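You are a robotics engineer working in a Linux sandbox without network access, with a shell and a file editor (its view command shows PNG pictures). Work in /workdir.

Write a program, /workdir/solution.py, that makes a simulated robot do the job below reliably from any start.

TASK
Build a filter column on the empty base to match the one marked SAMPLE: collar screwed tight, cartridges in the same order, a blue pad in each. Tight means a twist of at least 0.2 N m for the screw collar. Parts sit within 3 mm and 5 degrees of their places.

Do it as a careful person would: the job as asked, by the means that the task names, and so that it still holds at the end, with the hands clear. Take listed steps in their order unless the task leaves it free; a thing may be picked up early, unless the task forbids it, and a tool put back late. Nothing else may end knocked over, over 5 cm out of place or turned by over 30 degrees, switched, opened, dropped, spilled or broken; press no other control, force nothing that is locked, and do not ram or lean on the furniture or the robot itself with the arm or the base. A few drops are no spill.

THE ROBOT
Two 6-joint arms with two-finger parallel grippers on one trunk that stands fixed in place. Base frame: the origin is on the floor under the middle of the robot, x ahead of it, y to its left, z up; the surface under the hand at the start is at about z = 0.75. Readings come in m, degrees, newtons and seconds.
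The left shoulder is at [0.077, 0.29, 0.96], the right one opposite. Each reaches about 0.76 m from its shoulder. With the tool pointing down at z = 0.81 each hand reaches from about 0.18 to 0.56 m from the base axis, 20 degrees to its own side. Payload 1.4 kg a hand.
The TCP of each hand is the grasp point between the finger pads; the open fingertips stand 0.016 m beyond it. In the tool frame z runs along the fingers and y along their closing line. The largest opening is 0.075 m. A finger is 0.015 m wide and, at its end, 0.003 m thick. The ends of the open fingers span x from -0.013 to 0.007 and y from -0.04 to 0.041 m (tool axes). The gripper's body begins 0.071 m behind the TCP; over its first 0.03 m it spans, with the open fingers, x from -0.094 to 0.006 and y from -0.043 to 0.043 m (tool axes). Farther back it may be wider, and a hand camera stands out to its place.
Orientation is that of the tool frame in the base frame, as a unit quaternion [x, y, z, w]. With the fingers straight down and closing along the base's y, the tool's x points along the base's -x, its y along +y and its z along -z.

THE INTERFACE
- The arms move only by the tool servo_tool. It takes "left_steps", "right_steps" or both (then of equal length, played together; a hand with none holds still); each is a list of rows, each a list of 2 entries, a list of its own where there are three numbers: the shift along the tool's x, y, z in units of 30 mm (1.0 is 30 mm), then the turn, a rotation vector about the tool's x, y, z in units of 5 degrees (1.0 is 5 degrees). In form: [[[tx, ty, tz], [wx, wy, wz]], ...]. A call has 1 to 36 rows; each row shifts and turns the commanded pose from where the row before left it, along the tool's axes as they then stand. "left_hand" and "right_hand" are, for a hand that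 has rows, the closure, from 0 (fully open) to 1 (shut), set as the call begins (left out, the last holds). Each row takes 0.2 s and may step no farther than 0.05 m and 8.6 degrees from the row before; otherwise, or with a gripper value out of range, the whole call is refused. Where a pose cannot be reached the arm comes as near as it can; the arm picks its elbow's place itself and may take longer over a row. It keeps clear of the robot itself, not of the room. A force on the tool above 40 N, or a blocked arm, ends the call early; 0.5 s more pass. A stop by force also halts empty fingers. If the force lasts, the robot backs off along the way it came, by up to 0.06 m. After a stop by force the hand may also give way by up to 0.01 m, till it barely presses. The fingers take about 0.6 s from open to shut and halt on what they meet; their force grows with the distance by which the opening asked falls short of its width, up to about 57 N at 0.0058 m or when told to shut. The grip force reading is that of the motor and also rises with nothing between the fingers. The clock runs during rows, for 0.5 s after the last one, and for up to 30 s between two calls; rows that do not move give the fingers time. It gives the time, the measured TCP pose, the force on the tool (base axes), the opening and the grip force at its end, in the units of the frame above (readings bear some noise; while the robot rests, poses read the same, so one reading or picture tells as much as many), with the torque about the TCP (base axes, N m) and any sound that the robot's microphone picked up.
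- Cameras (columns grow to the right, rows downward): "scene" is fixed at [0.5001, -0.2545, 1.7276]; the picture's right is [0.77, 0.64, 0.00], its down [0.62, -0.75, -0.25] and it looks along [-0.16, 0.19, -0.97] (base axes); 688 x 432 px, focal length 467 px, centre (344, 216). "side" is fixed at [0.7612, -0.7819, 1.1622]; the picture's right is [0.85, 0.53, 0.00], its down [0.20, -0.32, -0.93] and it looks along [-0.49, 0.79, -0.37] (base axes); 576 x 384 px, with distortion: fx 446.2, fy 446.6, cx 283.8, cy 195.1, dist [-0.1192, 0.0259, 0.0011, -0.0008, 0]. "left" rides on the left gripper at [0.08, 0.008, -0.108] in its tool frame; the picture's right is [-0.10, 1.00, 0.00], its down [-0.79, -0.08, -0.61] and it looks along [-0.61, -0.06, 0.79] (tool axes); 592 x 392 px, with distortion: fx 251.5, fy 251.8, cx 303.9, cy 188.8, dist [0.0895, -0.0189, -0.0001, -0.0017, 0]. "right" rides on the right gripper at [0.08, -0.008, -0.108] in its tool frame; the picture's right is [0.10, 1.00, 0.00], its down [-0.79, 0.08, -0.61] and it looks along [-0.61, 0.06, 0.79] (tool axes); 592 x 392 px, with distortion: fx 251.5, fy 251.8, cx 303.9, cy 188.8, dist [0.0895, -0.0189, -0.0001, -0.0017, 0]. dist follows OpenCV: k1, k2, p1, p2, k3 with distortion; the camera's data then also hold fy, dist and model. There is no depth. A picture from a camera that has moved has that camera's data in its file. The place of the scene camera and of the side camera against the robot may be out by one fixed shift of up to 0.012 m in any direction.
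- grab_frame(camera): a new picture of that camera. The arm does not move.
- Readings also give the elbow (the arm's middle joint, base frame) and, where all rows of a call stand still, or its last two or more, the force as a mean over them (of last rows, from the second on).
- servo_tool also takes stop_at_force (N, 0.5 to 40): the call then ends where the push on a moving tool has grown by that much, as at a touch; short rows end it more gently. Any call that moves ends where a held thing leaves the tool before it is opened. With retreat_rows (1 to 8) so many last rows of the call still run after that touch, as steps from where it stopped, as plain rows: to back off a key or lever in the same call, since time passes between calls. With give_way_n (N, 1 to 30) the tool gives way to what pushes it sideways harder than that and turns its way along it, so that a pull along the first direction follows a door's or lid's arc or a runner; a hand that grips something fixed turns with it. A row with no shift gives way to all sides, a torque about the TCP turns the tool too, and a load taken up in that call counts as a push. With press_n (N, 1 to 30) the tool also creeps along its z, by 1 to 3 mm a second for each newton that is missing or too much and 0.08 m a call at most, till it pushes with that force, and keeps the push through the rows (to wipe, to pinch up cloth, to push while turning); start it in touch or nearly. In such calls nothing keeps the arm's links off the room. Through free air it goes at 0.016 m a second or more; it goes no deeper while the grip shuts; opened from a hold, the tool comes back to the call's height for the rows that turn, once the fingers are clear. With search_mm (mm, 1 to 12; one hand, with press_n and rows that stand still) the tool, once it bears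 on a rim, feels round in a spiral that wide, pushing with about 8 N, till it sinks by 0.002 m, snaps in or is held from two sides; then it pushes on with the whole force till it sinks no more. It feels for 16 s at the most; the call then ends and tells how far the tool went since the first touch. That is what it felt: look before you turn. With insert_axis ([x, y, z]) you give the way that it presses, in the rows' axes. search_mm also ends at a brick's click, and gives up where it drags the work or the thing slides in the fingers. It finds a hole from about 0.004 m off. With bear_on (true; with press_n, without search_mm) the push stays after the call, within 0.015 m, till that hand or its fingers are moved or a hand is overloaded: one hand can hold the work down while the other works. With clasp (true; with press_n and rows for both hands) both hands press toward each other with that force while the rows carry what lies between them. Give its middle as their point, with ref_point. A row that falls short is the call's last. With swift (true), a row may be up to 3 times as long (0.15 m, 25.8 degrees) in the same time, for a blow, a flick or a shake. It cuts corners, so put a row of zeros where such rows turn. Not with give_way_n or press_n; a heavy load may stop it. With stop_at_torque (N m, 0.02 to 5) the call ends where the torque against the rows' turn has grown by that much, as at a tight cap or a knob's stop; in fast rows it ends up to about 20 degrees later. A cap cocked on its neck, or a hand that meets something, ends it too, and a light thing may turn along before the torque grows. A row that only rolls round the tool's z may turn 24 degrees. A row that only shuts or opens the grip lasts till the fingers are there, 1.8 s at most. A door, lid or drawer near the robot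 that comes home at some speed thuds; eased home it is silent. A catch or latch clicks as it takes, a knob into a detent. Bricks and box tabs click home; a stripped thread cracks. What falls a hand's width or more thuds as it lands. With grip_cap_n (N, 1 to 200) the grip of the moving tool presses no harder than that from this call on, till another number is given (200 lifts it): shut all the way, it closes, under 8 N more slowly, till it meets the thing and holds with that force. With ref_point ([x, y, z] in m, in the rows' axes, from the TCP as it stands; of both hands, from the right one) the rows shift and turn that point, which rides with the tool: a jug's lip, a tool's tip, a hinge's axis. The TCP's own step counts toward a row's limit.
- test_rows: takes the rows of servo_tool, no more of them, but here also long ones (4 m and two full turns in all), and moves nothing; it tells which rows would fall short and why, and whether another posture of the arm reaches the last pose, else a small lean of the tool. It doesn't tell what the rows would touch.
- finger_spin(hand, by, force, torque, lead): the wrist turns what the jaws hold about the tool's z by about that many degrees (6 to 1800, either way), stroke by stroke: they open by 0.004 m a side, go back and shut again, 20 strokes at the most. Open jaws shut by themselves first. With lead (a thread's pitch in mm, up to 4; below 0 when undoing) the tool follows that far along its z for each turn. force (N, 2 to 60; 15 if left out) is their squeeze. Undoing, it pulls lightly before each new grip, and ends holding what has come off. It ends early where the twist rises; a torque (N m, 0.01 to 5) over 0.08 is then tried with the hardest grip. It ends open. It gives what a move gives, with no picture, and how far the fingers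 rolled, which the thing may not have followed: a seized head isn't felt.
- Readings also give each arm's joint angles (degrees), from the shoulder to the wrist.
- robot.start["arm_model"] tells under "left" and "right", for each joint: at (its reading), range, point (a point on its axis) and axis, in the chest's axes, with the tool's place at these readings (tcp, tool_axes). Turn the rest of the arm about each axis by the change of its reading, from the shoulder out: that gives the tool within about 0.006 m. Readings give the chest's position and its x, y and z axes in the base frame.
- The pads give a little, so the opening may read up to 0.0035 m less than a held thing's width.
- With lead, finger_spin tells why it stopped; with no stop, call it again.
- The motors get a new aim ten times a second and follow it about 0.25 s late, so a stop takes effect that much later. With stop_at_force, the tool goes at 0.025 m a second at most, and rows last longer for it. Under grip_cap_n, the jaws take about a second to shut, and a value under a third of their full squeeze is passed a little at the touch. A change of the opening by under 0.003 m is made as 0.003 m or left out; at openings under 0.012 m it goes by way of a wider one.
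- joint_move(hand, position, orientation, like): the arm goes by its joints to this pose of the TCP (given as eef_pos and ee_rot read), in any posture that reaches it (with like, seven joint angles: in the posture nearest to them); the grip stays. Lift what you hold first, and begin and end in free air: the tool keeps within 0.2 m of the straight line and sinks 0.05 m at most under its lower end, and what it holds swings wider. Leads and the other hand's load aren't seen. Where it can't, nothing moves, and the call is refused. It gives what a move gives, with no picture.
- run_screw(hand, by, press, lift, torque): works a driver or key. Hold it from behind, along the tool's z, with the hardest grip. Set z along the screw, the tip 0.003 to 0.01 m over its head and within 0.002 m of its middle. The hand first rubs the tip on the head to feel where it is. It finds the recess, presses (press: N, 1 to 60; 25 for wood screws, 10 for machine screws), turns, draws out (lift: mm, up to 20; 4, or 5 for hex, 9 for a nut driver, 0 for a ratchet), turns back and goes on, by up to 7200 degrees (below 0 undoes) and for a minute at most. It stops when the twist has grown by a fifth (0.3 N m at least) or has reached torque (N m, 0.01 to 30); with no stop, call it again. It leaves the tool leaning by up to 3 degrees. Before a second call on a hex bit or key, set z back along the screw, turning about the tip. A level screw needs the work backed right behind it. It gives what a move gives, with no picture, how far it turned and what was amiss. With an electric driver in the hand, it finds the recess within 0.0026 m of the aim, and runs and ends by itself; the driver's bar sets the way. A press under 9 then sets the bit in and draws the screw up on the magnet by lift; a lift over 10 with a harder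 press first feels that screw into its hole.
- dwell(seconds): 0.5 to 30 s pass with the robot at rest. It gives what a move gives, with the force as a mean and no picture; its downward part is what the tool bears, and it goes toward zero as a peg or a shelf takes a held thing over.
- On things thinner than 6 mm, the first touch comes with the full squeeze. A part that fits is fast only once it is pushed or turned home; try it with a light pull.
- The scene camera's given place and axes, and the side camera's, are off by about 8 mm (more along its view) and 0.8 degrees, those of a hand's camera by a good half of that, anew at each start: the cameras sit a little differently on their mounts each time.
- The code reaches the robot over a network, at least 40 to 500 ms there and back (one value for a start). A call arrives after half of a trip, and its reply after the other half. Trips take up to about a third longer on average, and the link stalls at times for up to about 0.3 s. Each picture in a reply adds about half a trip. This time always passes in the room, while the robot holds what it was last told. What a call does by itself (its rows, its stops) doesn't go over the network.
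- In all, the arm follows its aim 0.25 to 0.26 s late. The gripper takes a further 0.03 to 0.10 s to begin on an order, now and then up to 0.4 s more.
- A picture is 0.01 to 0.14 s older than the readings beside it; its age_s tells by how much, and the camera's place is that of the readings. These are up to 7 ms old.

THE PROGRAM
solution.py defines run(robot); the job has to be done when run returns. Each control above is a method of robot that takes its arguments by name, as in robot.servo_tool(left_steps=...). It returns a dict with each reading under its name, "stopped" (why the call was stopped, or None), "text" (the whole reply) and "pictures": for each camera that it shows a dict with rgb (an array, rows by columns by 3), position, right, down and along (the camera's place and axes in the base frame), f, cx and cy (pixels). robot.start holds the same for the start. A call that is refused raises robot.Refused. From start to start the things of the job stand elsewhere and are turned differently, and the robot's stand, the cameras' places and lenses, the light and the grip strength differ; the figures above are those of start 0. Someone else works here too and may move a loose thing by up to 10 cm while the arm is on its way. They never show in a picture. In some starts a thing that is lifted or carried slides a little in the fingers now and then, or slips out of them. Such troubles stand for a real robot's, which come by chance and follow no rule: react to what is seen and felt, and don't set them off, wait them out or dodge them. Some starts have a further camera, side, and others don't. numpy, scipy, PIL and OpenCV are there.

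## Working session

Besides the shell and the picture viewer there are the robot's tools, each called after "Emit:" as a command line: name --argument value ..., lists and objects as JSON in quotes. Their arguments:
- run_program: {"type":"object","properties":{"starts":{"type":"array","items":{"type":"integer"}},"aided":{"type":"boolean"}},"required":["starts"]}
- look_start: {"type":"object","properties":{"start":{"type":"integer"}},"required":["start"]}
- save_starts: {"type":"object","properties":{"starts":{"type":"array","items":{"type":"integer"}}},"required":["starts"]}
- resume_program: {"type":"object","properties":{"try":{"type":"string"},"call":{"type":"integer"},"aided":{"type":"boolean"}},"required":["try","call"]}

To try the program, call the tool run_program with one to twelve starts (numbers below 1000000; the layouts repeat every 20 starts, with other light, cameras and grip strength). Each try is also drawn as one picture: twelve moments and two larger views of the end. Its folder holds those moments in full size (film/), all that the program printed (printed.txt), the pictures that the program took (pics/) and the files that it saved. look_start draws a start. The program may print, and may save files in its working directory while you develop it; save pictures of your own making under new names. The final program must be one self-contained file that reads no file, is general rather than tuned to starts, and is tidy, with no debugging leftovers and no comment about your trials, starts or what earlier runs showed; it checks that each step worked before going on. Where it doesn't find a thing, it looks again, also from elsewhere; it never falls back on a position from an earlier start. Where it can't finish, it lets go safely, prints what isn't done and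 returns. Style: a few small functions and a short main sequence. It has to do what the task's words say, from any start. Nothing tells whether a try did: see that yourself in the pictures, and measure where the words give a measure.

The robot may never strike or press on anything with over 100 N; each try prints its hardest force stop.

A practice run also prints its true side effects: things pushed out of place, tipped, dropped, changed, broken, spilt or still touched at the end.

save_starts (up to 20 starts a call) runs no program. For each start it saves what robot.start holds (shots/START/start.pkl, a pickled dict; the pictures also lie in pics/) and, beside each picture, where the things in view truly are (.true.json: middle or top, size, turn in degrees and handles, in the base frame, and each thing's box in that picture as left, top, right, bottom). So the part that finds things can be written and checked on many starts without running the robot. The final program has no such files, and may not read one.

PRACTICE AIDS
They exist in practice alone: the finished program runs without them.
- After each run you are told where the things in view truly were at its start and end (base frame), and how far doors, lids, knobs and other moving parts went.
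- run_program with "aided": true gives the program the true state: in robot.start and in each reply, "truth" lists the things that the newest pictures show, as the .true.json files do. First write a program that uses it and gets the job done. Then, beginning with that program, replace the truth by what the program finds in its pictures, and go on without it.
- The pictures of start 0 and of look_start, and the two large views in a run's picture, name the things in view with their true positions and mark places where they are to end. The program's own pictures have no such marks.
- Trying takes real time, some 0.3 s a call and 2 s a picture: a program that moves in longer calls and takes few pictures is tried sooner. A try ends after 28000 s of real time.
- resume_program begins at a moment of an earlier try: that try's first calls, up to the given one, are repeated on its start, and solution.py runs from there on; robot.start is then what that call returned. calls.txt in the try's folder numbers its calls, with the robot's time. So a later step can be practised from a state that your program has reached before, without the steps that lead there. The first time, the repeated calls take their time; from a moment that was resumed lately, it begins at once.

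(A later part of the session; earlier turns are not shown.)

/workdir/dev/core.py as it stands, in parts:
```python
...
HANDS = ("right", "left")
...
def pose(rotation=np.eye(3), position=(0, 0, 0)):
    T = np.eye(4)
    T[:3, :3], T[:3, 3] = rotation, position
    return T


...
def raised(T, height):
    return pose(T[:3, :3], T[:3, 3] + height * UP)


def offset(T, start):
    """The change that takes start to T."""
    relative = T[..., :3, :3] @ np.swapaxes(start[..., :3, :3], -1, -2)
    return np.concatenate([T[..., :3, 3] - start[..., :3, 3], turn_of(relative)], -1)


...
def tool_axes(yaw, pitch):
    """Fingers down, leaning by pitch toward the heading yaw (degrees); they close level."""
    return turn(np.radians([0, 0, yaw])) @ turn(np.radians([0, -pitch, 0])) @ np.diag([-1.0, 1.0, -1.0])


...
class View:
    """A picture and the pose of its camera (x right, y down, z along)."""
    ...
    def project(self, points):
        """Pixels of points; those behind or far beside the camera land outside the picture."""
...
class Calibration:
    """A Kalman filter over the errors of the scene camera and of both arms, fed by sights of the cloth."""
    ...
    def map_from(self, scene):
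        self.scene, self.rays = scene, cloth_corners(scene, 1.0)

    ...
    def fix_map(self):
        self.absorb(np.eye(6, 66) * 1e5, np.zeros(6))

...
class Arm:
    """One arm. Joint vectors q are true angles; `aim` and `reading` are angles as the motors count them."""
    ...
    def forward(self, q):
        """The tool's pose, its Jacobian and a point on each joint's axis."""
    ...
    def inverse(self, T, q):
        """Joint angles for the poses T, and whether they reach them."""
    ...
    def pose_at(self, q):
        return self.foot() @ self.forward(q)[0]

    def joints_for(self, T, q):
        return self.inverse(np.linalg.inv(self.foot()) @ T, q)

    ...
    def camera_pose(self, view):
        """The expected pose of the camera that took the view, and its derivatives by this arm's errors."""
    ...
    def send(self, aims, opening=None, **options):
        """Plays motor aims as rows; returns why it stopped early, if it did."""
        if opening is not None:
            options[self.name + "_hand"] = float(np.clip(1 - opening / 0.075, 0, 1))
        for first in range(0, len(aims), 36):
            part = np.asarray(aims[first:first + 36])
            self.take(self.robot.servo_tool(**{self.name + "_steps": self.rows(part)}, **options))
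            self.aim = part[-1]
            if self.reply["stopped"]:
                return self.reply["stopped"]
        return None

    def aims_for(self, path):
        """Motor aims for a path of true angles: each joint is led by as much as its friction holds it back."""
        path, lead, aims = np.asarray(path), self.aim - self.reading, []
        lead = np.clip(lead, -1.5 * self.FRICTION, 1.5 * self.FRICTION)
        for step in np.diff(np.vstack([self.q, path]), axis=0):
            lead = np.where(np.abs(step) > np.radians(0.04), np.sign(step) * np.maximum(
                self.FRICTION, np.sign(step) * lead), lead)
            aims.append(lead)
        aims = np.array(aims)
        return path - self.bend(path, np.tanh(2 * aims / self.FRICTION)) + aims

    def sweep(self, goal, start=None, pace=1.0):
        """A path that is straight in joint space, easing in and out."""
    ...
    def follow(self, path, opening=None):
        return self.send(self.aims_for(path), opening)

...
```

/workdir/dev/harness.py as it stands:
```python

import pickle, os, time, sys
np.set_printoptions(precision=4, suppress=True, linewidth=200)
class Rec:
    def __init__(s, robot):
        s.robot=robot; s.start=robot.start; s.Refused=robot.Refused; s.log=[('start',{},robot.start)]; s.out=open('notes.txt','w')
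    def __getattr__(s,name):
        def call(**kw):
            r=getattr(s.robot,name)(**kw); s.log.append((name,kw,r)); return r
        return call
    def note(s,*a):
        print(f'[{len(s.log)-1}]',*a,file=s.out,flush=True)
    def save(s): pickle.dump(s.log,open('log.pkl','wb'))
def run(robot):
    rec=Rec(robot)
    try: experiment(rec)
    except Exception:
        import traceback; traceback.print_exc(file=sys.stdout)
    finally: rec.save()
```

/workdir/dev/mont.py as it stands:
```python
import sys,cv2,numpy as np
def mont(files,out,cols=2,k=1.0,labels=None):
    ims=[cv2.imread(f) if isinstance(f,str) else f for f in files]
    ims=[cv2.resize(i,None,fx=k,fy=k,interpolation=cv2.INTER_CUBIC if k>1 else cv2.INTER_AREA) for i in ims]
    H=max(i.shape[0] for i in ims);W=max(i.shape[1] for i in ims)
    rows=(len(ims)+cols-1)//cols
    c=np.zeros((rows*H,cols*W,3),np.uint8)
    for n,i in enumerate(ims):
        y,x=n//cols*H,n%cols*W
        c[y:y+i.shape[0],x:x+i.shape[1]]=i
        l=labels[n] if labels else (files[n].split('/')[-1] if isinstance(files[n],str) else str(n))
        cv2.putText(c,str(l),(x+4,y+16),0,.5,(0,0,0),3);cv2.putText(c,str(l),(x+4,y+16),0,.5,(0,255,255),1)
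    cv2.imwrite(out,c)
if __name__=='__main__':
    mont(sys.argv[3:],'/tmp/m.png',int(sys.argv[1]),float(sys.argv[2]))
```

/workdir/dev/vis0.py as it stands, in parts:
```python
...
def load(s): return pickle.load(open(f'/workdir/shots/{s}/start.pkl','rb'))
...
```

View /tmp/m.png

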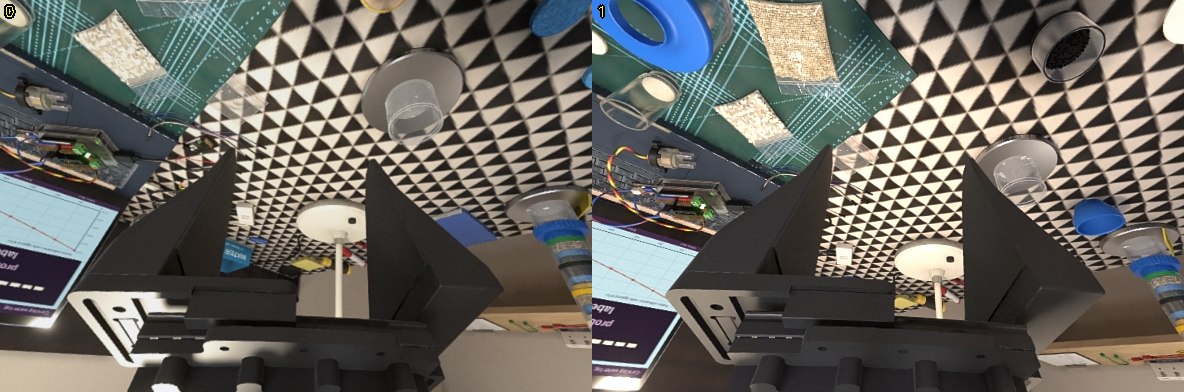

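```bash
cd /workdir/dev; cat > e3.py <<'E'
def experiment(robot):
    print('cwd',os.getcwd(),os.path.exists('/workdir/dev/core.py'))
    cal=Calibration(); arms={h:Arm(robot,h,cal) for h in HANDS}; R,L=arms['right'],arms['left']
    keep=[]
    def go(a,yaw,pitch,p):
        q,ok=a.joints_for(pose(tool_axes(yaw,pitch),p),a.q); assert ok,(yaw,pitch,p)
        s=a.follow(a.sweep(q)); d=offset(a.T,pose(tool_axes(yaw,pitch),p))
        robot.note('go',p,s,d[:3]*1000,np.degrees(d[3:]))
    def look(a,tag=''):
        v=a.look(); T0=a.camera_pose(v)[0]; d=offset(v.T,T0); robot.note('look',tag,v.located,d[:3]*1000,np.degrees(d[3:]))
        keep.append((tag,a.name,v.__dict__,a.T,a.reading,a.aim,a.reply,{h:arms[h].T for h in arms})); return v
    park=np.radians([-50,-10,125,45,90,0])
    for a in arms.values():
        a.follow(a.sweep(np.r_[a.q[0],park[1:]])); a.follow(a.sweep(park))
    sc=View(robot.grab_frame(camera='scene')['pictures']['scene']); cal.map_from(sc)
    for a,ys in ((L,[(-20,5,[.3,.1,.95]),(-60,20,[.35,0,.92]),(20,25,[.32,.1,.9]),(-30,35,[.45,.05,.93]),(-70,10,[.3,.15,1.0]),(-10,15,[.3,.2,.88])]),
                 (R,[(0,5,[.33,-.3,.95]),(60,20,[.4,-.25,.92]),(-20,25,[.4,-.15,.9]),(30,35,[.55,-.2,.95]),(70,15,[.4,-.4,1.0]),(10,15,[.35,-.2,.86])])):
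        if a is L: a.follow(a.sweep(np.r_[.6,park[1:]]))
        for y in ys: go(a,*y); look(a,'cal')
        if a is L: a.follow(a.sweep(np.r_[.6,park[1:]])); a.follow(a.sweep(park))
    cal.fix_map()
    # close-ups
    for tag,y in (('collar',(20,10,[.335,-.11,.815])),('collar',(20,35,[.375,-.10,.825])),('base',(20,20,[.53,-.09,.85])),('base',(10,45,[.55,-.085,.84])),
                  ('porc',(10,10,[.51,-.21,.825])),('porc',(-5,45,[.53,-.213,.83])),('cover',(-15,20,[.45,-.385,.82])),('quartz',(-10,10,[.37,-.355,.83]))):
        go(R,y[0],y[1],np.add(y[2],[0,0,.03])); go(R,*y); look(R,tag); go(R,y[0],y[1],np.add(y[2],[0,0,.03]))
    # press on the table
    go(R,-35,30,[.38,-.5,.86]); R.follow([R.q]*2,opening=0.0); go(R,-35,30,[.38,-.5,.775]); look(R,'press')
    q0=R.aim.copy(); J=R.forward(R.reading)[1]; KP=np.array([80,80,80,10,10,10.])
    T=R.forward(R.aim)[0]
    for dz in list(range(5,50,5))+list(range(40,-15,-10)):
        q=R.inverse(raised(T,-dz/1000),R.aim)[0]; s=R.send([q,q,q])
        x,P=cal.x.copy(),cal.spread.copy(); cal.spread=P+np.diag(np.r_[np.zeros(6),np.radians([.5,.5,.5,3,2,2])**2,np.zeros(54)])
        v=R.look(); cal.x,cal.spread=x,P; d=offset(v.T,R.camera_pose(v)[0]); Tt=v.T@np.linalg.inv(R.lens)
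        robot.note('press',dz,s,v.located,'tcp',Tt[:3,3]*1000,'pred',R.T[:3,3]*1000,'rot',np.degrees(d[3:]@tool_axes(-35,0)),'e',np.degrees(R.aim-R.reading),R.reply.get('right_mean force'),R.reply['right_torque'])
        keep.append(('press','right',v.__dict__,R.T,R.reading,R.aim,R.reply,None))
    go(R,-35,30,[.38,-.5,.9]); R.follow([R.q]*2,opening=0.075)
    # the grippers look at each other
    L.follow(L.sweep(np.r_[.6,park[1:]])); go(L,-80,45,[.28,.08,.95]); look(L,'hopper')
    go(R,0,10,[.33,-.08,.96]); look(L,'grip')
    go(R,90,10,[.3,-.12,.96]); look(L,'grip'); look(R,'gripL')
    go(R,0,10,[.35,-.3,.96]); go(L,-40,15,[.33,.10,.83]); look(L,'hopper'); go(L,-40,35,[.35,.085,.84]); look(L,'hopper')
    go(L,10,35,[.35,.2,.9]); go(L,20,50,[.42,.232,.88]); look(L,'sample'); go(L,20,50,[.43,.235,.96]); look(L,'sample'); go(L,20,40,[.44,.238,1.05]); look(L,'sample')
    pickle.dump((keep,cal.x,sc.__dict__),open('keep.pkl','wb'))
E
cat core.py harness.py e3.py > ../solution.py; python3 - <<'E'
from core import *
import pickle
np.set_printoptions(precision=3, suppress=True, linewidth=200)
class R: start=pickle.load(open('../shots/0/start.pkl','rb'))
cal=Calibration(); A={h:Arm(R,h,cal) for h in HANDS}
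print(A['right'].pose_at(np.radians([-50,-10,125,45,90,0])))
for h,l in (('left',[(-80,45,[.28,.08,.95]),(-40,35,[.35,.085,.84]),(20,50,[.42,.232,.88]),(20,40,[.44,.238,1.05]),(-70,10,[.3,.15,1.0]),(20,25,[.32,.1,.9]),(-30,35,[.45,.05,.93])]),('right',[(90,10,[.3,-.12,.96]),(20,35,[.375,-.10,.825]),(20,20,[.53,-.09,.88]),(10,10,[.51,-.21,.855]),(70,15,[.4,-.4,1.0]),(30,35,[.55,-.2,.95])])):
    for y,p,x in l:
        q,ok=A[h].joints_for(pose(tool_axes(y,p),x),A[h].q); print(ok,np.degrees(q))
E
```

```text
[[-0.604  0.766  0.22   0.229]
 [ 0.72   0.643 -0.262 -0.501]
 [-0.342  0.    -0.94   0.93 ]
 [ 0.     0.     0.     1.   ]]
True [ 33.35  -13.701 130.425  28.804  59.057 -36.832]
True [ 35.887   9.327 133.273   2.469  87.644  -3.37 ]
True [ 20.904   2.54  137.144  -1.69  120.109  29.113]
True [ 15.624   2.783  91.11   51.814 111.989  28.765]
True [ 33.75    2.748  96.215  72.943  84.103 -35.829]
True [ 42.288   8.188 113.959  45.623 111.97   59.907]
True [33.057 21.102 95.033 28.904 91.755  2.506]
True [ 39.031   6.335 101.358  65.977  82.25  -50.547]
True [ 34.747  14.395 131.083   0.424  98.392  12.161]
True [24.215 49.898 55.919 54.24  91.44   3.954]
True [11.282 46.588 66.762 56.66  90.224  1.254]
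True [-16.464  18.437  77.191  83.433  75.031 -86.347]
True [  9.119  29.974  77.235  39.606  78.201 -17.359]
```

Emit:
run_program --starts '[0]'

```text
start 0: the program ran to its end; ended at 146 s after 99 calls; force stops 1, the hardest at 45 N; side effects: none; picture: runs/004_start0/film.png
truly, at the start (base frame, m): column base middle [0.541, -0.086, 0.778], turned 68.0 degrees; quartz cartridge middle [0.351, -0.353, 0.772], turned 175.0 degrees; strainer pad middle [0.42, -0.079, 0.754], turned -40.0 degrees; carbon cartridge middle [0.406, -0.158, 0.772], turned -71.0 degrees; strainer pad middle [0.397, 0.012, 0.754], turned -170.0 degrees; porcelain cartridge middle [0.5, -0.211, 0.772], turned 151.0 degrees; strainer pad middle [0.362, 0.249, 0.754], turned -1.0 degrees; granite cartridge middle [0.38, -0.257, 0.772], turned 110.0 degrees; strainer pad middle [0.391, 0.125, 0.754], turned 50.0 degrees; filling hopper middle [0.316, 0.109, 0.769], turned -104.0 degrees; dust cover middle [0.437, -0.379, 0.762], turned 11.0 degrees; screw collar middle [0.322, -0.116, 0.761], turned -96.0 degrees; sample column middle [0.482, 0.254, 0.88], turned -116.0 degrees
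truly, at the end (base frame, m): column base middle [0.541, -0.086, 0.778], turned 68.0 degrees; quartz cartridge middle [0.351, -0.353, 0.772], turned 175.0 degrees; strainer pad middle [0.42, -0.079, 0.754], turned -40.0 degrees; carbon cartridge middle [0.406, -0.158, 0.772], turned -71.0 degrees; strainer pad middle [0.397, 0.012, 0.754], turned -170.0 degrees; porcelain cartridge middle [0.5, -0.211, 0.772], turned 151.0 degrees; strainer pad middle [0.362, 0.249, 0.754], turned -1.0 degrees; granite cartridge middle [0.38, -0.257, 0.772], turned 110.0 degrees; strainer pad middle [0.391, 0.125, 0.754], turned 50.0 degrees; filling hopper middle [0.316, 0.109, 0.769], turned -104.0 degrees; dust cover middle [0.437, -0.379, 0.762], turned 11.0 degrees; screw collar middle [0.322, -0.116, 0.761], turned -96.0 degrees; quartz sand sachet middle [0.641, -0.551, 0.759]; foam disc middle [0.633, -0.614, 0.767], turned 83.0 degrees; filter tube middle [0.648, -0.616, 0.769], turned 83.0 degrees; porcelain sand sachet middle [0.625, -0.34, 0.758]
truly, parts that move: lamp button slides from 0 (shut) to 3 (open) mm: -0 at the start, -0 to -0 on the way, -0 at the end
cwd /workdir/runs/004_start0 True
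Traceback (most recent call last):
  File "solution.py", line 424, in run
    try: experiment(rec)
         ~~~~~~~~~~^^^^^
  File "solution.py", line 463, in experiment
    go(R,-35,30,[.38,-.5,.9]); R.follow([R.q]*2,opening=0.075)
    ~~^^^^^^^^^^^^^^^^^^^^^^^
  File "solution.py", line 434, in go
    s=a.follow(a.sweep(q)); d=offset(a.T,pose(tool_axes(yaw,pitch),p))
  File "solution.py", line 403, in follow
    return self.send(self.aims_for(path), opening)
           ~~~~~~~~~^^^^^^^^^^^^^^^^^^^^^^^^^^^^^^
  File "solution.py", line 367, in send
    self.take(self.robot.servo_tool(**{self.name + "_steps": self.rows(part)}, **options))
              ~~~~~~~~~~~~~~~~~~~~~^^^^^^^^^^^^^^^^^^^^^^^^^^^^^^^^^^^^^^^^^^^^^^^^^^^^^^
  File "solution.py", line 417, in call
    r=getattr(s.robot,name)(**kw); s.log.append((name,kw,r)); return r
Refused: row 1 steps farther than a row can; nothing moved
```

```bash
cd /workdir/runs; d=$(ls -d * | tail -1); echo $d; cat $d/notes.txt | cut -c1-260
```

```text
004_start0
[7] go [0.3, 0.1, 0.95] None [3.9001 0.2003 2.0004] [-0.3423 -0.4142 -0.3097]
[8] look cal True [-0.1037  0.0676  0.0209] [-0.0006  0.0142  0.0048]
[9] go [0.35, 0, 0.92] None [-0.3418  0.3312  0.0441] [0.1119 0.1187 0.3494]
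[10] look cal True [ 0.079  -0.0872 -0.0902] [0.0276 0.0002 0.0051]
[11] go [0.32, 0.1, 0.9] None [-2.1392 -0.0693 -0.8892] [-0.0149  0.2447 -0.4975]
[12] look cal True [0.0019 0.0405 0.0158] [ 0.0023  0.0062 -0.0306]
[13] go [0.45, 0.05, 0.93] None [-1.9424  2.5243 -0.6027] [0.2613 0.4238 0.3762]
[14] look cal True [-0.072   0.067   0.1493] [-0.0319  0.0101 -0.0198]
[15] go [0.3, 0.15, 1.0] None [ 1.7514  2.8584 -0.2548] [ 0.0286 -0.0256  1.0371]
[16] look cal True [ 0.1273  0.095  -0.0575] [-0.0357  0.0314  0.0596]
[17] go [0.3, 0.2, 0.88] None [-2.9654  0.7522  0.2205] [ 0.1351  0.3005 -0.3406]
[18] look cal True [ 0.155  -0.007  -0.1096] [-0.0181  0.0211  0.0291]
[21] go [0.33, -0.3, 0.95] None [ 0.4998  2.6999 -2.4   ] [ 1.0354  0.0706 -0.0695]
[22] look cal True [-0.3489  0.0285 -0.1377] [ 0.0414  0.0016 -0.0053]
[23] go [0.4, -0.25, 0.92] None [ 1.0739 -0.0199  0.4231] [-0.1493 -0.1604 -0.3141]
[24] look cal True [-0.1319  0.1596 -0.2169] [-0.0332  0.0047  0.0008]
[25] go [0.4, -0.15, 0.9] None [-2.9647 -0.9866 -3.9647] [-0.245   0.8994  0.4648]
[26] look cal True [-0.1034 -0.0836 -0.0683] [ 0.0166 -0.0136 -0.0084]
[27] go [0.55, -0.2, 0.95] None [ 0.934  -0.2189 -0.0616] [-0.0526  0.0049 -0.103 ]
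[28] look cal True [-0.0963  0.0945 -0.1603] [ 0.0102 -0.0026  0.01  ]
[29] go [0.4, -0.4, 1.0] None [-0.4245  0.4302 -3.1419] [ 0.1687  0.4281 -0.3286]
[30] look cal True [ 0.154  -0.2635  0.1056] [ 0.0251 -0.0024  0.0506]
[31] go [0.35, -0.2, 0.86] None [-2.4768 -1.8516  0.262 ] [-0.0408  0.3751  0.2786]
[32] look cal True [ 0.1244 -0.1011  0.0728] [-0.0234  0.0382  0.0447]
[33] go [ 0.335 -0.11   0.845] None [ 0.0935  0.3302 -0.284 ] [-0.0819 -0.3897  0.1   ]
[34] go [0.335, -0.11, 0.815] None [-2.9668 -5.2649 -1.9737] [-0.5517  0.7614 -0.766 ]
[35] look collar True [-0.5045  0.4735 -0.3153] [-0.0253 -0.0044  0.1083]
[36] go [ 0.335 -0.11   0.845] None [3.9955 1.6608 1.0575] [ 0.532  -0.4944  0.0125]
[37] go [ 0.375 -0.1    0.855] None [-3.5354 -1.4714 -1.8555] [-0.4946  0.7967  0.378 ]
[38] go [0.375, -0.1, 0.825] None [-4.4501 -2.1607 -2.7575] [-0.8717  1.0436 -0.0578]
[39] look collar True [ 0.2184 -0.399   0.1653] [-0.0113  0.041   0.003 ]
[40] go [ 0.375 -0.1    0.855] None [3.8936 2.6477 2.8938] [ 0.6157 -0.9002 -0.1377]
[41] go [ 0.53 -0.09  0.88] None [ 1.3089 -0.149   2.298 ] [ 0.1316 -0.59    0.0919]
[42] go [0.53, -0.09, 0.85] None [-5.6391 -3.1502 -4.3751] [-0.4761  1.295  -0.0082]
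[43] look base True [ 0.0288 -0.1911 -0.0225] [ 0.0236  0.0089 -0.0019]
[44] go [ 0.53 -0.09  0.88] None [ 0.9446 -0.2805 -5.1829] [ 0.2905 -0.1087 -0.0667]
[45] go [ 0.55  -0.085  0.87 ] None [-4.4012 -0.7668 -7.8727] [-0.7064  1.6195  0.0225]
[46] go [0.55, -0.085, 0.84] None [-5.576  -3.9687 -8.8129] [-1.1929  1.672  -0.1942]
[47] look base True [-0.1003 -0.3428  0.2937] [-0.0011  0.0182  0.0525]
[48] go [ 0.55  -0.085  0.87 ] None [5.8945 1.6494 1.8536] [ 0.2939 -0.8385  0.0623]
[49] go [ 0.51  -0.21   0.855] None [0.6229 0.1313 1.6941] [-0.0541 -0.4825 -0.1254]
[50] go [0.51, -0.21, 0.825] None [-5.0953 -0.877  -3.4519] [-0.2653  1.0944  0.3502]
[51] look porc True [-0.1822 -0.0387 -0.3163] [ 0.0139 -0.0687  0.023 ]
[52] go [ 0.51  -0.21   0.855] None [ 3.1392  0.9379 -3.2809] [ 0.4615 -0.1019 -0.0304]
[53] go [ 0.53  -0.213  0.86 ] None [-3.2984 -0.6668 -2.4202] [-0.1112  0.9997 -0.0232]
[54] go [0.53, -0.213, 0.83] None [-2.4628 -1.3583 -2.82  ] [-0.251   0.9283 -0.2295]
[55] look porc True [ 0.0805 -0.1778  0.3682] [ 0.066   0.0188 -0.0338]
[56] go [ 0.53  -0.213  0.86 ] None [6.4299 0.992  2.996 ] [ 0.0716 -0.9518 -0.0103]
[57] go [ 0.45  -0.385  0.85 ] None [ 0.6688 -1.1701  1.8418] [-0.0951 -0.3761 -0.0964]
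[58] go [0.45, -0.385, 0.82] None [-5.1155  1.562  -2.6141] [0.385  1.0554 0.0331]
[59] look cover True [-0.1706  0.0623 -0.0207] [0.0535 0.0326 0.0043]
[60] go [ 0.45  -0.385  0.85 ] None [ 5.9377 -1.2457  0.9976] [-0.0364 -0.664   0.2513]
[61] go [ 0.37  -0.355  0.86 ] None [-0.9047  1.1415  2.6876] [-0.0308 -0.19   -0.09  ]
[62] go [0.37, -0.355, 0.83] None [-5.6282  1.8696 -1.941 ] [0.2727 1.0747 0.337 ]
[63] look quartz True [-0.0232 -0.1283  0.0339] [0.0023 0.0384 0.0187]
[64] go [ 0.37  -0.355  0.86 ] None [ 4.5577 -0.3067  0.9378] [-0.2872 -0.7479  0.2085]
[65] go [0.38, -0.5, 0.86] None [-4.0798  0.9339 -1.8398] [ 0.3683  0.7081 -0.0659]
[67] go [0.38, -0.5, 0.775] None [-6.5788  2.6167 -3.6991] [ 0.8631  1.5065 -0.2444]
[68] look press True [-0.3706 -0.4833 -0.0413] [ 0.0529 -0.0004 -0.1164]
[70] press 5 None True tcp [ 376.0483 -500.0628  767.8276] pred [ 376.8649 -498.9494  767.9817] rot [-0.0479 -0.1188  0.1645] e [-0.1161  1.0115  0.9514 -1.4933 -0.5739 -0.5654] [0.59, -0.72, 3.58] [0.03, 0.14, -0.08]
[72] press 10 None True tcp [ 376.2942 -500.201   767.2081] pred [ 376.1482 -500.7146  766.8772] rot [-0.0348 -0.107  -0.0633] e [ 0.0358  1.7224  1.131  -2.388  -0.5316 -0.5349] [-0.33, 0.51, 7.36] [0.04, 0.06, -0.03]
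[74] press 15 None True tcp [ 376.2882 -500.2091  767.192 ] pred [ 375.7504 -501.3398  766.6727] rot [-0.0413 -0.1342 -0.1746] e [ 0.0978  2.6641  1.2251 -3.4213 -0.5047 -0.4789] [-2.67, 2.16, 12.29] [0.02, 0.05, -0.06]
[76] press 20 None True tcp [ 376.2739 -500.1935  767.1869] pred [ 376.2968 -500.636   766.4836] rot [-0.0419 -0.1634 -0.0355] e [ 0.0242  3.6072  1.3144 -4.4463 -0.5132 -0.4388] [-5.21, 3.12, 17.21] [0.08, -0.01, -0.06]
[78] press 25 None True tcp [ 376.2578 -500.1741  767.1829] pred [ 375.9005 -501.7216  766.2717] rot [-0.039  -0.2071 -0.185 ] e [ 0.1231  4.5361  1.4351 -5.5022 -0.4938 -0.4561] [-6.99, 4.97, 22.76] [0.0, -0.04, -0.07]
[80] press 30 None True tcp [ 376.2854 -500.1795  767.1495] pred [ 376.2229 -501.3198  766.0789] rot [-0.0486 -0.2383 -0.1064] e [ 0.0733  5.5087  1.4687 -6.5002 -0.4919 -0.3946] [-9.84, 6.39, 28.58] [0.02, -0.07, -0.09]
[82] press 35 None True tcp [ 376.2666 -500.1727  767.1512] pred [ 374.4804 -500.517   762.6757] rot [-0.0881 -0.7812 -0.1137] e [ 0.0676  6.0199  1.3827 -7.3923 -0.6194 -0.4568] [-12.24, 8.2, 31.68] [-0.05, -0.15, -0.05]
[84] press 40 None True tcp [ 376.2519 -500.1753  767.1425] pred [ 374.4821 -500.5136  762.3764] rot [-0.0954 -0.8215 -0.1168] e [ 0.0675  7.0017  1.3592 -8.3505 -0.6195 -0.4568] [-12.87, 8.66, 35.76] [-0.07, -0.15, -0.09]
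[86] press 45 stopped in row 2 (right hand): the force on the tool passed its limit at 45 N (the readings are from after the stop); the commanded pose is now the measured one True tcp [ 376.9286 -501.4061  767.1806] pred [ 376.2483 -503.1894  766.0795] rot [-0
[88] press 40 None True tcp [ 376.9092 -501.5143  767.2011] pred [ 376.146  -502.9939  767.0773] rot [-0.0658 -0.1057 -0.2821] e [ 0.3015  7.7953  1.2063 -8.0596 -0.2896 -0.2399] [-1.06, 1.38, 0.92] [-0.1, -0.07, -0.03]
[90] press 30 None True tcp [ 369.3754 -496.6625  768.7115] pred [ 369.1035 -497.846   769.0682] rot [-0.1329 -0.0118 -0.1727] e [ 0.1787  6.6716  1.2557 -9.0365 -0.351  -0.2443] [-0.2, -0.11, -4.28] [-0.04, -0.12, -0.03]
[92] press 20 None True tcp [ 368.0993 -495.8621  777.701 ] pred [ 367.8535 -497.4888  778.0996] rot [-0.1449 -0.0286 -0.2425] e [ 0.2028  6.4324  1.3602 -9.0313 -0.36   -0.1843] [-1.16, 0.25, -4.79] [-0.02, -0.06, 0.02]
[94] press 10 None True tcp [ 369.0609 -496.4729  786.6299] pred [ 369.0134 -497.6183  786.9671] rot [-0.1487 -0.0221 -0.1835] e [ 0.1295  5.8518  1.8958 -8.9893 -0.3897 -0.2512] [-0.88, 0.27, -4.81] [-0.06, -0.11, 0.01]
[96] press 0 None True tcp [ 369.5351 -496.7101  797.0657] pred [ 369.2802 -497.9126  797.5269] rot [-0.1438 -0.0196 -0.204 ] e [ 0.1309  5.6522  2.3383 -9.2321 -0.3891 -0.2499] [-0.86, 0.56, -4.55] [-0.03, -0.07, 0.05]
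[98] press -10 None True tcp [ 369.2456 -496.519   805.6035] pred [ 369.4732 -497.4915  806.1016] rot [-0.1281 -0.0162 -0.1608] e [ 0.0777  5.1901  2.53   -8.9637 -0.4108 -0.2986] [-0.95, 0.43, -4.61] [-0.08, -0.06, 0.01]
```

```bash
cd /workdir/dev; cat > replay.py <<'E'
import pickle,numpy as np
class End(Exception): pass
class Replay:
    class Refused(Exception): pass
    def __init__(s,d,quiet=True):
        s.log=pickle.load(open(f'/workdir/runs/{d}/log.pkl','rb')); s.start=s.log[0][2]; s.i=0; s.quiet=quiet
    def __getattr__(s,name):
        def call(**kw):
            s.i+=1
            if s.i>=len(s.log): raise End()
            n,k,r=s.log[s.i]
            if n!=name: raise End(f'call {s.i}: {name} vs {n}')
            return r
        return call
    def note(s,*a):
        if not s.quiet: print(f'[{s.i}]',*a)
E
python3 - <<'E'
from core import *
from replay import *
import os,pickle
src=open('e3.py').read().replace("    keep=[]\n","    keep=KEEP; KEEP.append(cal)\n")
KEEP=[]; exec(src)
try: experiment(Replay('004_start0'))
except End: pass
cal=KEEP[0]; V=[]
for k in KEEP[1:]:
    v=View.__new__(View); v.__dict__=k[2]; V.append((k[0],v))
pickle.dump((V,cal),open('/tmp/v4.pkl','wb'))
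from mont import mont
ims=[]
P={'collar':(.322,-.116,.761),'base':(.541,-.086,.785),'porc':(.5,-.211,.772),'cover':(.437,-.379,.762),'quartz':(.351,-.353,.772)}
for t,v in V:
    if t in P:
        u=v.project(np.array(P[t])).astype(int); x0=np.clip(u[0]-80,0,592-160); y0=np.clip(u[1]-70,0,392-140)
        ims.append(cv2.resize(v.rgb[y0:y0+140,x0:x0+160][::-1,::-1,::-1],None,fx=3,fy=3,interpolation=cv2.INTER_CUBIC))
mont(ims,'/tmp/m.png',4,1)
E
```

```text
cwd /workdir/dev True
```

View /tmp/m.png

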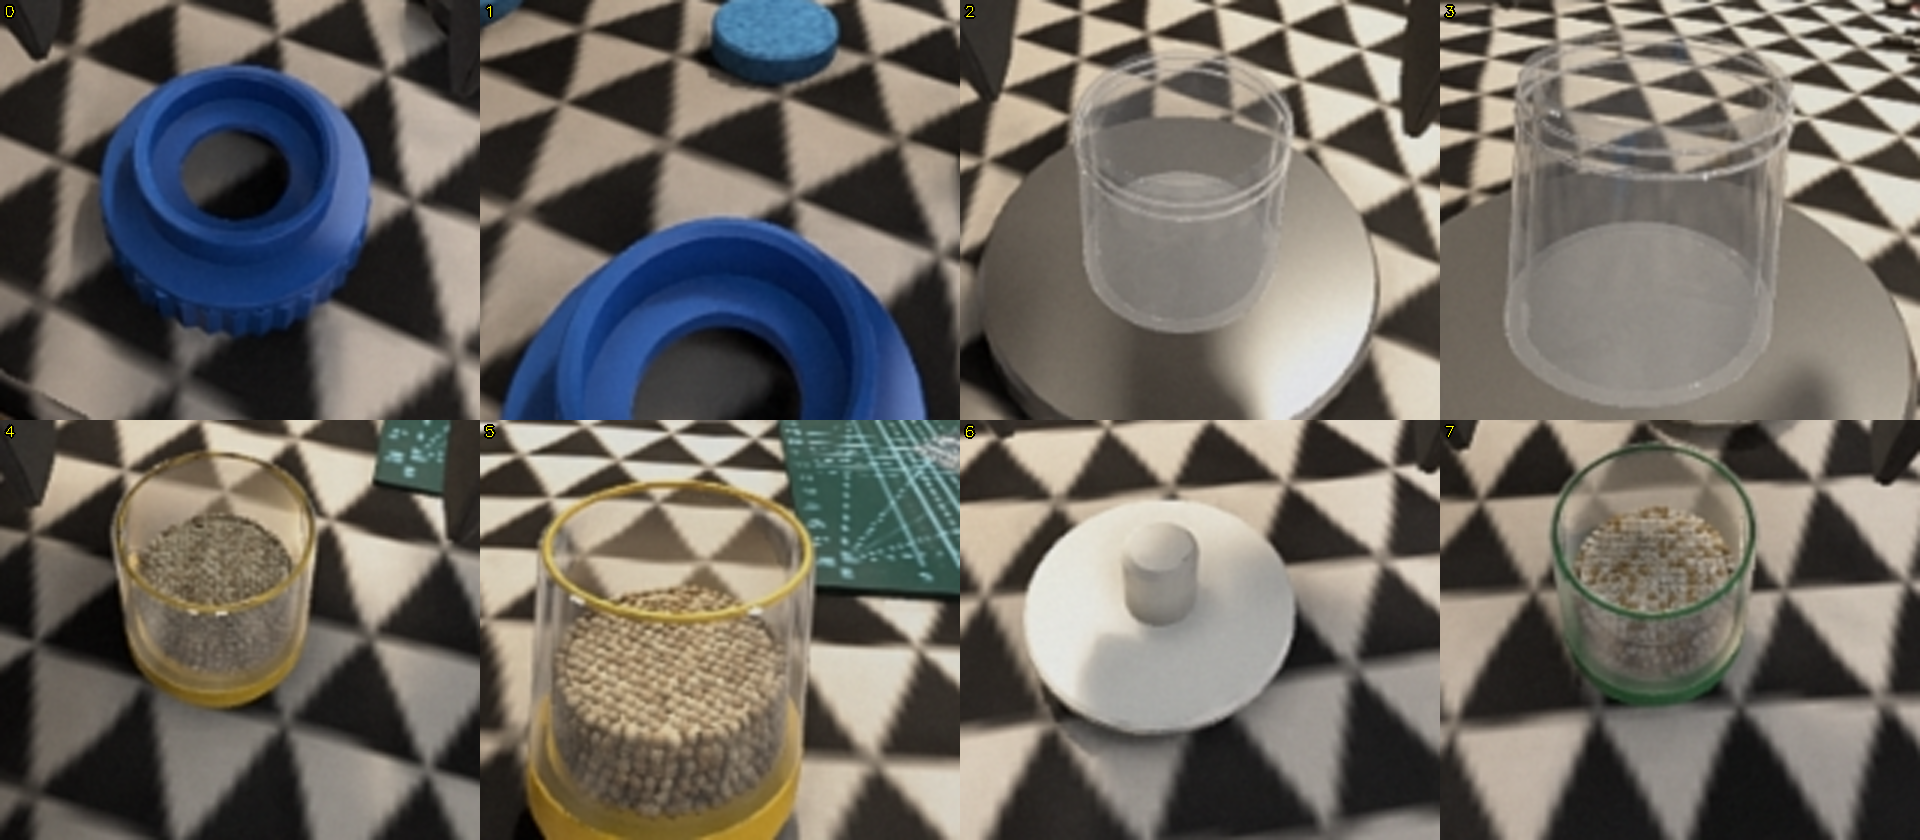

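```bash
cd /workdir/dev; python3 - <<'E'
s=open('core.py').read()
s=s.replace('''            if self.reply["stopped"]:
                return''','''            if self.reply["stopped"]:
                self.aim = self.reading
                return''')
s=s.replace('''    def aims_for(self, path):''','''    def aims_for(self, path, share=0.7):''')
s=s.replace('''                self.FRICTION, np.sign(step) * lead), lead)''','''                share * self.FRICTION, np.sign(step) * lead), lead)''')
s=s.replace('''        return self.send(self.aims_for(path), opening)''','''        return self.send(self.aims_for(path), opening)''')
open('core.py','w').write(s)
E
cat > e4.py <<'E'
def experiment(robot):
    cal=Calibration(); arms={h:Arm(robot,h,cal) for h in HANDS}; R,L=arms['right'],arms['left']
    keep=[]
    def go(a,yaw,pitch,p):
        q,ok=a.joints_for(pose(tool_axes(yaw,pitch),p),a.q); assert ok,(yaw,pitch,p)
        s=a.follow(a.sweep(q)); d=offset(a.T,pose(tool_axes(yaw,pitch),p))
        if s: robot.note('go',p,s,d[:3]*1000,np.degrees(d[3:]))
    def look(a,tag=''):
        v=a.look(); T0=a.camera_pose(v)[0]; d=offset(v.T,T0)
        if not v.located: robot.note('look',tag,v.located,d[:3]*1000,np.degrees(d[3:]))
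        keep.append((tag,a.name,v.__dict__,a.T,a.reading,a.aim,a.reply,{h:arms[h].T for h in arms})); return v
    park=np.radians([-50,-10,125,45,90,0])
    for a in arms.values():
        a.follow(a.sweep(np.r_[a.q[0],park[1:]])); a.follow(a.sweep(park))
    sc=View(robot.grab_frame(camera='scene')['pictures']['scene']); cal.map_from(sc)
    for a,ys in ((L,[(-20,5,[.3,.1,.95]),(-60,20,[.35,0,.92]),(20,25,[.32,.1,.9]),(-30,35,[.45,.05,.93]),(-70,10,[.3,.15,1.0]),(-10,15,[.3,.2,.88])]),
                 (R,[(0,5,[.33,-.3,.95]),(60,20,[.4,-.25,.92]),(-20,25,[.4,-.15,.9]),(30,35,[.55,-.2,.95]),(70,15,[.4,-.4,1.0]),(10,15,[.35,-.2,.86])])):
        if a is L: a.follow(a.sweep(np.r_[.6,park[1:]]))
        for y in ys: go(a,*y); look(a,'cal')
        if a is L: a.follow(a.sweep(np.r_[.6,park[1:]])); a.follow(a.sweep(park))
    cal.fix_map()
    for share in (.5,.8):
      for yaw,pitch,p in ((20,25,[.53,-.12,.88]),(10,45,[.55,-.15,1.0]),(-20,15,[.38,-.35,.86]),(40,35,[.5,-.1,.93])):
        go(R,yaw,pitch,np.add(p,[0,0,.03])); E=[]
        for dz in [26,22,18,14,14,14,14,11,8,6,4,2,0,0,0]:
            T=pose(tool_axes(yaw,pitch),np.add(p,[0,0,dz/1000])); q=R.joints_for(T,R.q)[0]
            a=R.aims_for([q],share)[0]; R.send([(a+R.aim)/2,a]); E.append(offset(R.T,T)[:3]@tool_axes(yaw,0)*1000)
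        robot.note('share',share,pitch,'lag',np.degrees(R.aim-R.reading),'\n',np.array(E).T.round(1))
    go(R,0,10,[.35,-.3,.96])
    L.follow(L.sweep(np.r_[.6,park[1:]])); go(L,-80,45,[.30,.08,.95]); look(L,'hopper')
    go(R,0,10,[.31,-.12,.96]); look(L,'grip')
    go(R,90,10,[.3,-.14,.96]); look(L,'grip'); look(R,'gripL')
    go(R,0,10,[.35,-.3,.96]); go(L,-40,15,[.31,.115,.83]); look(L,'hopper'); go(L,-40,40,[.29,.125,.83]); look(L,'hopper')
    go(L,10,35,[.35,.2,.9]); go(L,20,50,[.42,.232,.86]); look(L,'sample'); go(L,20,50,[.42,.232,.94]); look(L,'sample'); go(L,20,50,[.42,.232,1.0]); look(L,'sample')
    pickle.dump((keep,cal.x,sc.__dict__),open('keep.pkl','wb'))
E
cat core.py harness.py e4.py > ../solution.py
```

```text
(no output)
```

Emit:
run_program --starts '[0]'

```text
start 0: the program ran to its end; ended at 267 s after 181 calls; force stops 0; side effects: none; picture: runs/005_start0/film.png
truly, at the start (base frame, m): column base middle [0.541, -0.086, 0.778], turned 68.0 degrees; quartz cartridge middle [0.351, -0.353, 0.772], turned 175.0 degrees; strainer pad middle [0.42, -0.079, 0.754], turned -40.0 degrees; carbon cartridge middle [0.406, -0.158, 0.772], turned -71.0 degrees; strainer pad middle [0.397, 0.012, 0.754], turned -170.0 degrees; porcelain cartridge middle [0.5, -0.211, 0.772], turned 151.0 degrees; strainer pad middle [0.362, 0.249, 0.754], turned -1.0 degrees; granite cartridge middle [0.38, -0.257, 0.772], turned 110.0 degrees; strainer pad middle [0.391, 0.125, 0.754], turned 50.0 degrees; filling hopper middle [0.316, 0.109, 0.769], turned -104.0 degrees; dust cover middle [0.437, -0.379, 0.762], turned 11.0 degrees; screw collar middle [0.322, -0.116, 0.761], turned -96.0 degrees; sample column middle [0.482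, 0.254, 0.88], turned -116.0 degrees
truly, at the end (base frame, m): column base middle [0.541, -0.086, 0.778], turned 68.0 degrees; quartz cartridge middle [0.351, -0.353, 0.772], turned 175.0 degrees; strainer pad middle [0.42, -0.079, 0.754], turned -40.0 degrees; carbon cartridge middle [0.406, -0.158, 0.772], turned -71.0 degrees; strainer pad middle [0.397, 0.012, 0.754], turned -170.0 degrees; porcelain cartridge middle [0.5, -0.211, 0.772], turned 151.0 degrees; strainer pad middle [0.362, 0.249, 0.754], turned -1.0 degrees; granite cartridge middle [0.38, -0.257, 0.772], turned 110.0 degrees; strainer pad middle [0.391, 0.125, 0.754], turned 50.0 degrees; filling hopper middle [0.316, 0.109, 0.769], turned -104.0 degrees; dust cover middle [0.437, -0.379, 0.762], turned 11.0 degrees; screw collar middle [0.322, -0.116, 0.761], turned -96.0 degrees; sample column middle [0.482, 0.254, 0.88], turned -116.0 degrees; porcelain sand sachet middle [0.625, -0.34, 0.758]; notebook middle [0.68, 0.28, 0.756], turned -86.0 degrees; jar lid middle [0.665, -0.418, 0.805], turned -90.0 degrees
truly, parts that move: lamp button slides from 0 (shut) to 3 (open) mm: -0 at the start, -0 to -0 on the way, -0 at the end; lamp head turns from 0 (shut) to 45 (open) degrees: -0 at the start, -0 to -0 on the way, -0 at the end
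```

```bash
cd /workdir/runs; d=$(ls -d * | tail -1); echo $d; cat $d/notes.txt | cut -c1-260; cd ../dev; python3 - <<E
from core import *
import pickle
from mont import mont
keep=pickle.load(open('../runs/$d/keep.pkl','rb'))[0]
mont([k[2]['rgb'][::-1,::-1,::-1].copy() for k in keep[13:]],'/tmp/m.png',3,1.1,labels=[k[0] for k in keep[13:]])
E
```

```text
005_start0
[48] share 0.5 25 lag [-0.3352  0.4808 -0.5264  0.6591  0.3591 -0.7031] 
 [[ 0.8 -0.2  2.3  0.5 -0.8 -0.6 -1.1  0.6  0.9  0.8 -0.6  0.1  0.3 -0.6 -1.4]
 [-0.3  0.2 -0.2  0.3  0.4  0.4  0.1 -0.5 -0.2  0.3  0.   0.5  0.5  0.6  0.3]
 [-0.9 -0.4  2.7 -0.7 -1.  -1.  -1.3 -2.2 -0.7  2.1 -0.3 -2.   0.5  0.7  0.1]]
[64] share 0.5 45 lag [-0.2837  0.5178  0.2975  0.7686  0.5415  0.6545] 
 [[ 0.8  1.1  0.3  0.4  1.2 -0.5 -1.3 -0.6  1.8  1.4 -1.   1.   1.1 -1.2 -0.5]
 [-0.8 -0.9 -0.4  0.1  1.9  2.   1.   0.9 -0.4 -0.5  0.1  0.4  0.6  1.1  0.9]
 [ 1.2  0.3 -2.7 -4.   1.3  1.1  1.  -1.6  2.3  0.3 -1.2  2.2  0.6 -1.6  1. ]]
[80] share 0.5 15 lag [-0.3726 -0.9045  0.8743 -0.7111  0.2541  0.5217] 
 [[ 2.4  1.3 -1.1  1.   0.7  1.4 -1.1  0.8  0.6  0.1  0.5  1.3 -0.1 -0.2 -0.2]
 [ 0.5  0.2 -0.3 -0.9  2.7  1.3 -1.3 -0.9  0.5  0.4  0.3 -0.3  0.3  0.2  0.4]
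 [-2.   0.5  0.7  2.   2.3  2.2 -0.2 -1.5 -0.   1.   1.2  1.   0.3  0.3  0.3]]
[96] share 0.5 35 lag [ 0.1801  0.7117  0.6025 -0.8776 -0.5072  0.3712] 
 [[-0.2 -1.5  2.  -0.5  0.4 -0.1 -0.1  1.8  1.5  1.3 -0.6  0.9  0.9  0.6 -0.5]
 [ 0.5  0.4  1.3  0.2 -0.5 -0.7 -0.3  0.5  0.8  0.4 -0.1 -0.3 -0.2 -0.2  0.4]
 [ 0.  -3.   2.1 -2.5  0.4  0.1  0.4  0.1  1.3  1.4 -0.6  1.9 -0.  -0.2 -1.1]]
[112] share 0.8 25 lag [-0.2838  1.8099 -1.9985  1.5106  0.6518  0.6063] 
 [[-0.2  2.5  1.6  0.2  1.8  0.6  0.4  1.2  1.1  1.7 -0.5 -0.8  1.6  0.3  0.3]
 [ 0.4 -1.  -0.7 -0.2 -0.6 -0.3 -0.2  2.1  2.4 -0.8 -1.5 -0.8 -0.1  1.6  1.1]
 [-2.9  3.3  1.2 -1.   1.9  0.5  0.1 -2.6  1.2  3.2 -0.1 -2.2  0.2  0.2  0.2]]
[128] share 0.8 45 lag [-0.2006  0.8317 -1.9749  0.8651  0.6658  0.5749] 
 [[ 1.6  1.5  1.7  1.2  0.9  0.1 -0.3  0.3  1.8  0.6  0.3 -0.2  2.   1.5  1.4]
 [ 0.1 -0.1  0.8  1.   0.5  0.1  0.1  0.1  0.   0.2  0.3  0.1 -0.5  0.5  0.6]
 [ 3.9  0.6 -1.   5.1  5.6  1.7  0.6 -1.3  4.6  1.8  3.   0.2  4.2  3.9  3.4]]
[144] share 0.8 15 lag [-0.176   0.9738 -1.0413  0.9825  0.5769  0.7535] 
 [[ 2.8  1.1  0.1  1.2  0.6 -1.2 -0.1  0.3  2.1  1.1  0.4 -0.2 -0.5 -0.9  0.2]
 [-0.9 -0.5  0.2  0.1 -0.5 -0.   0.1 -0.6 -1.  -0.4  0.4  0.6  0.6  0.2 -0.9]
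 [ 0.8  1.7  0.3  0.   1.2  1.   1.3 -1.8  2.3  1.2 -0.   0.5 -0.6 -0.5  1.5]]
[160] share 0.8 35 lag [-0.2542 -0.9688 -1.0092 -0.8628 -0.5621 -0.4465] 
 [[ 1.8  0.7 -0.1  0.8  2.2  1.  -0.4  0.7  1.8 -0.3 -0.8  1.7  1.3  1.   0. ]
 [ 1.6  1.4  0.4  0.7 -0.4 -1.  -0.   0.7 -0.1 -0.5  0.8  0.3  0.2  0.3  0.1]
 [ 3.7  3.9  0.8  1.5  4.4  2.3 -1.6 -4.   2.9  0.4  0.2  1.9 -0.5  1.4  0.9]]
```

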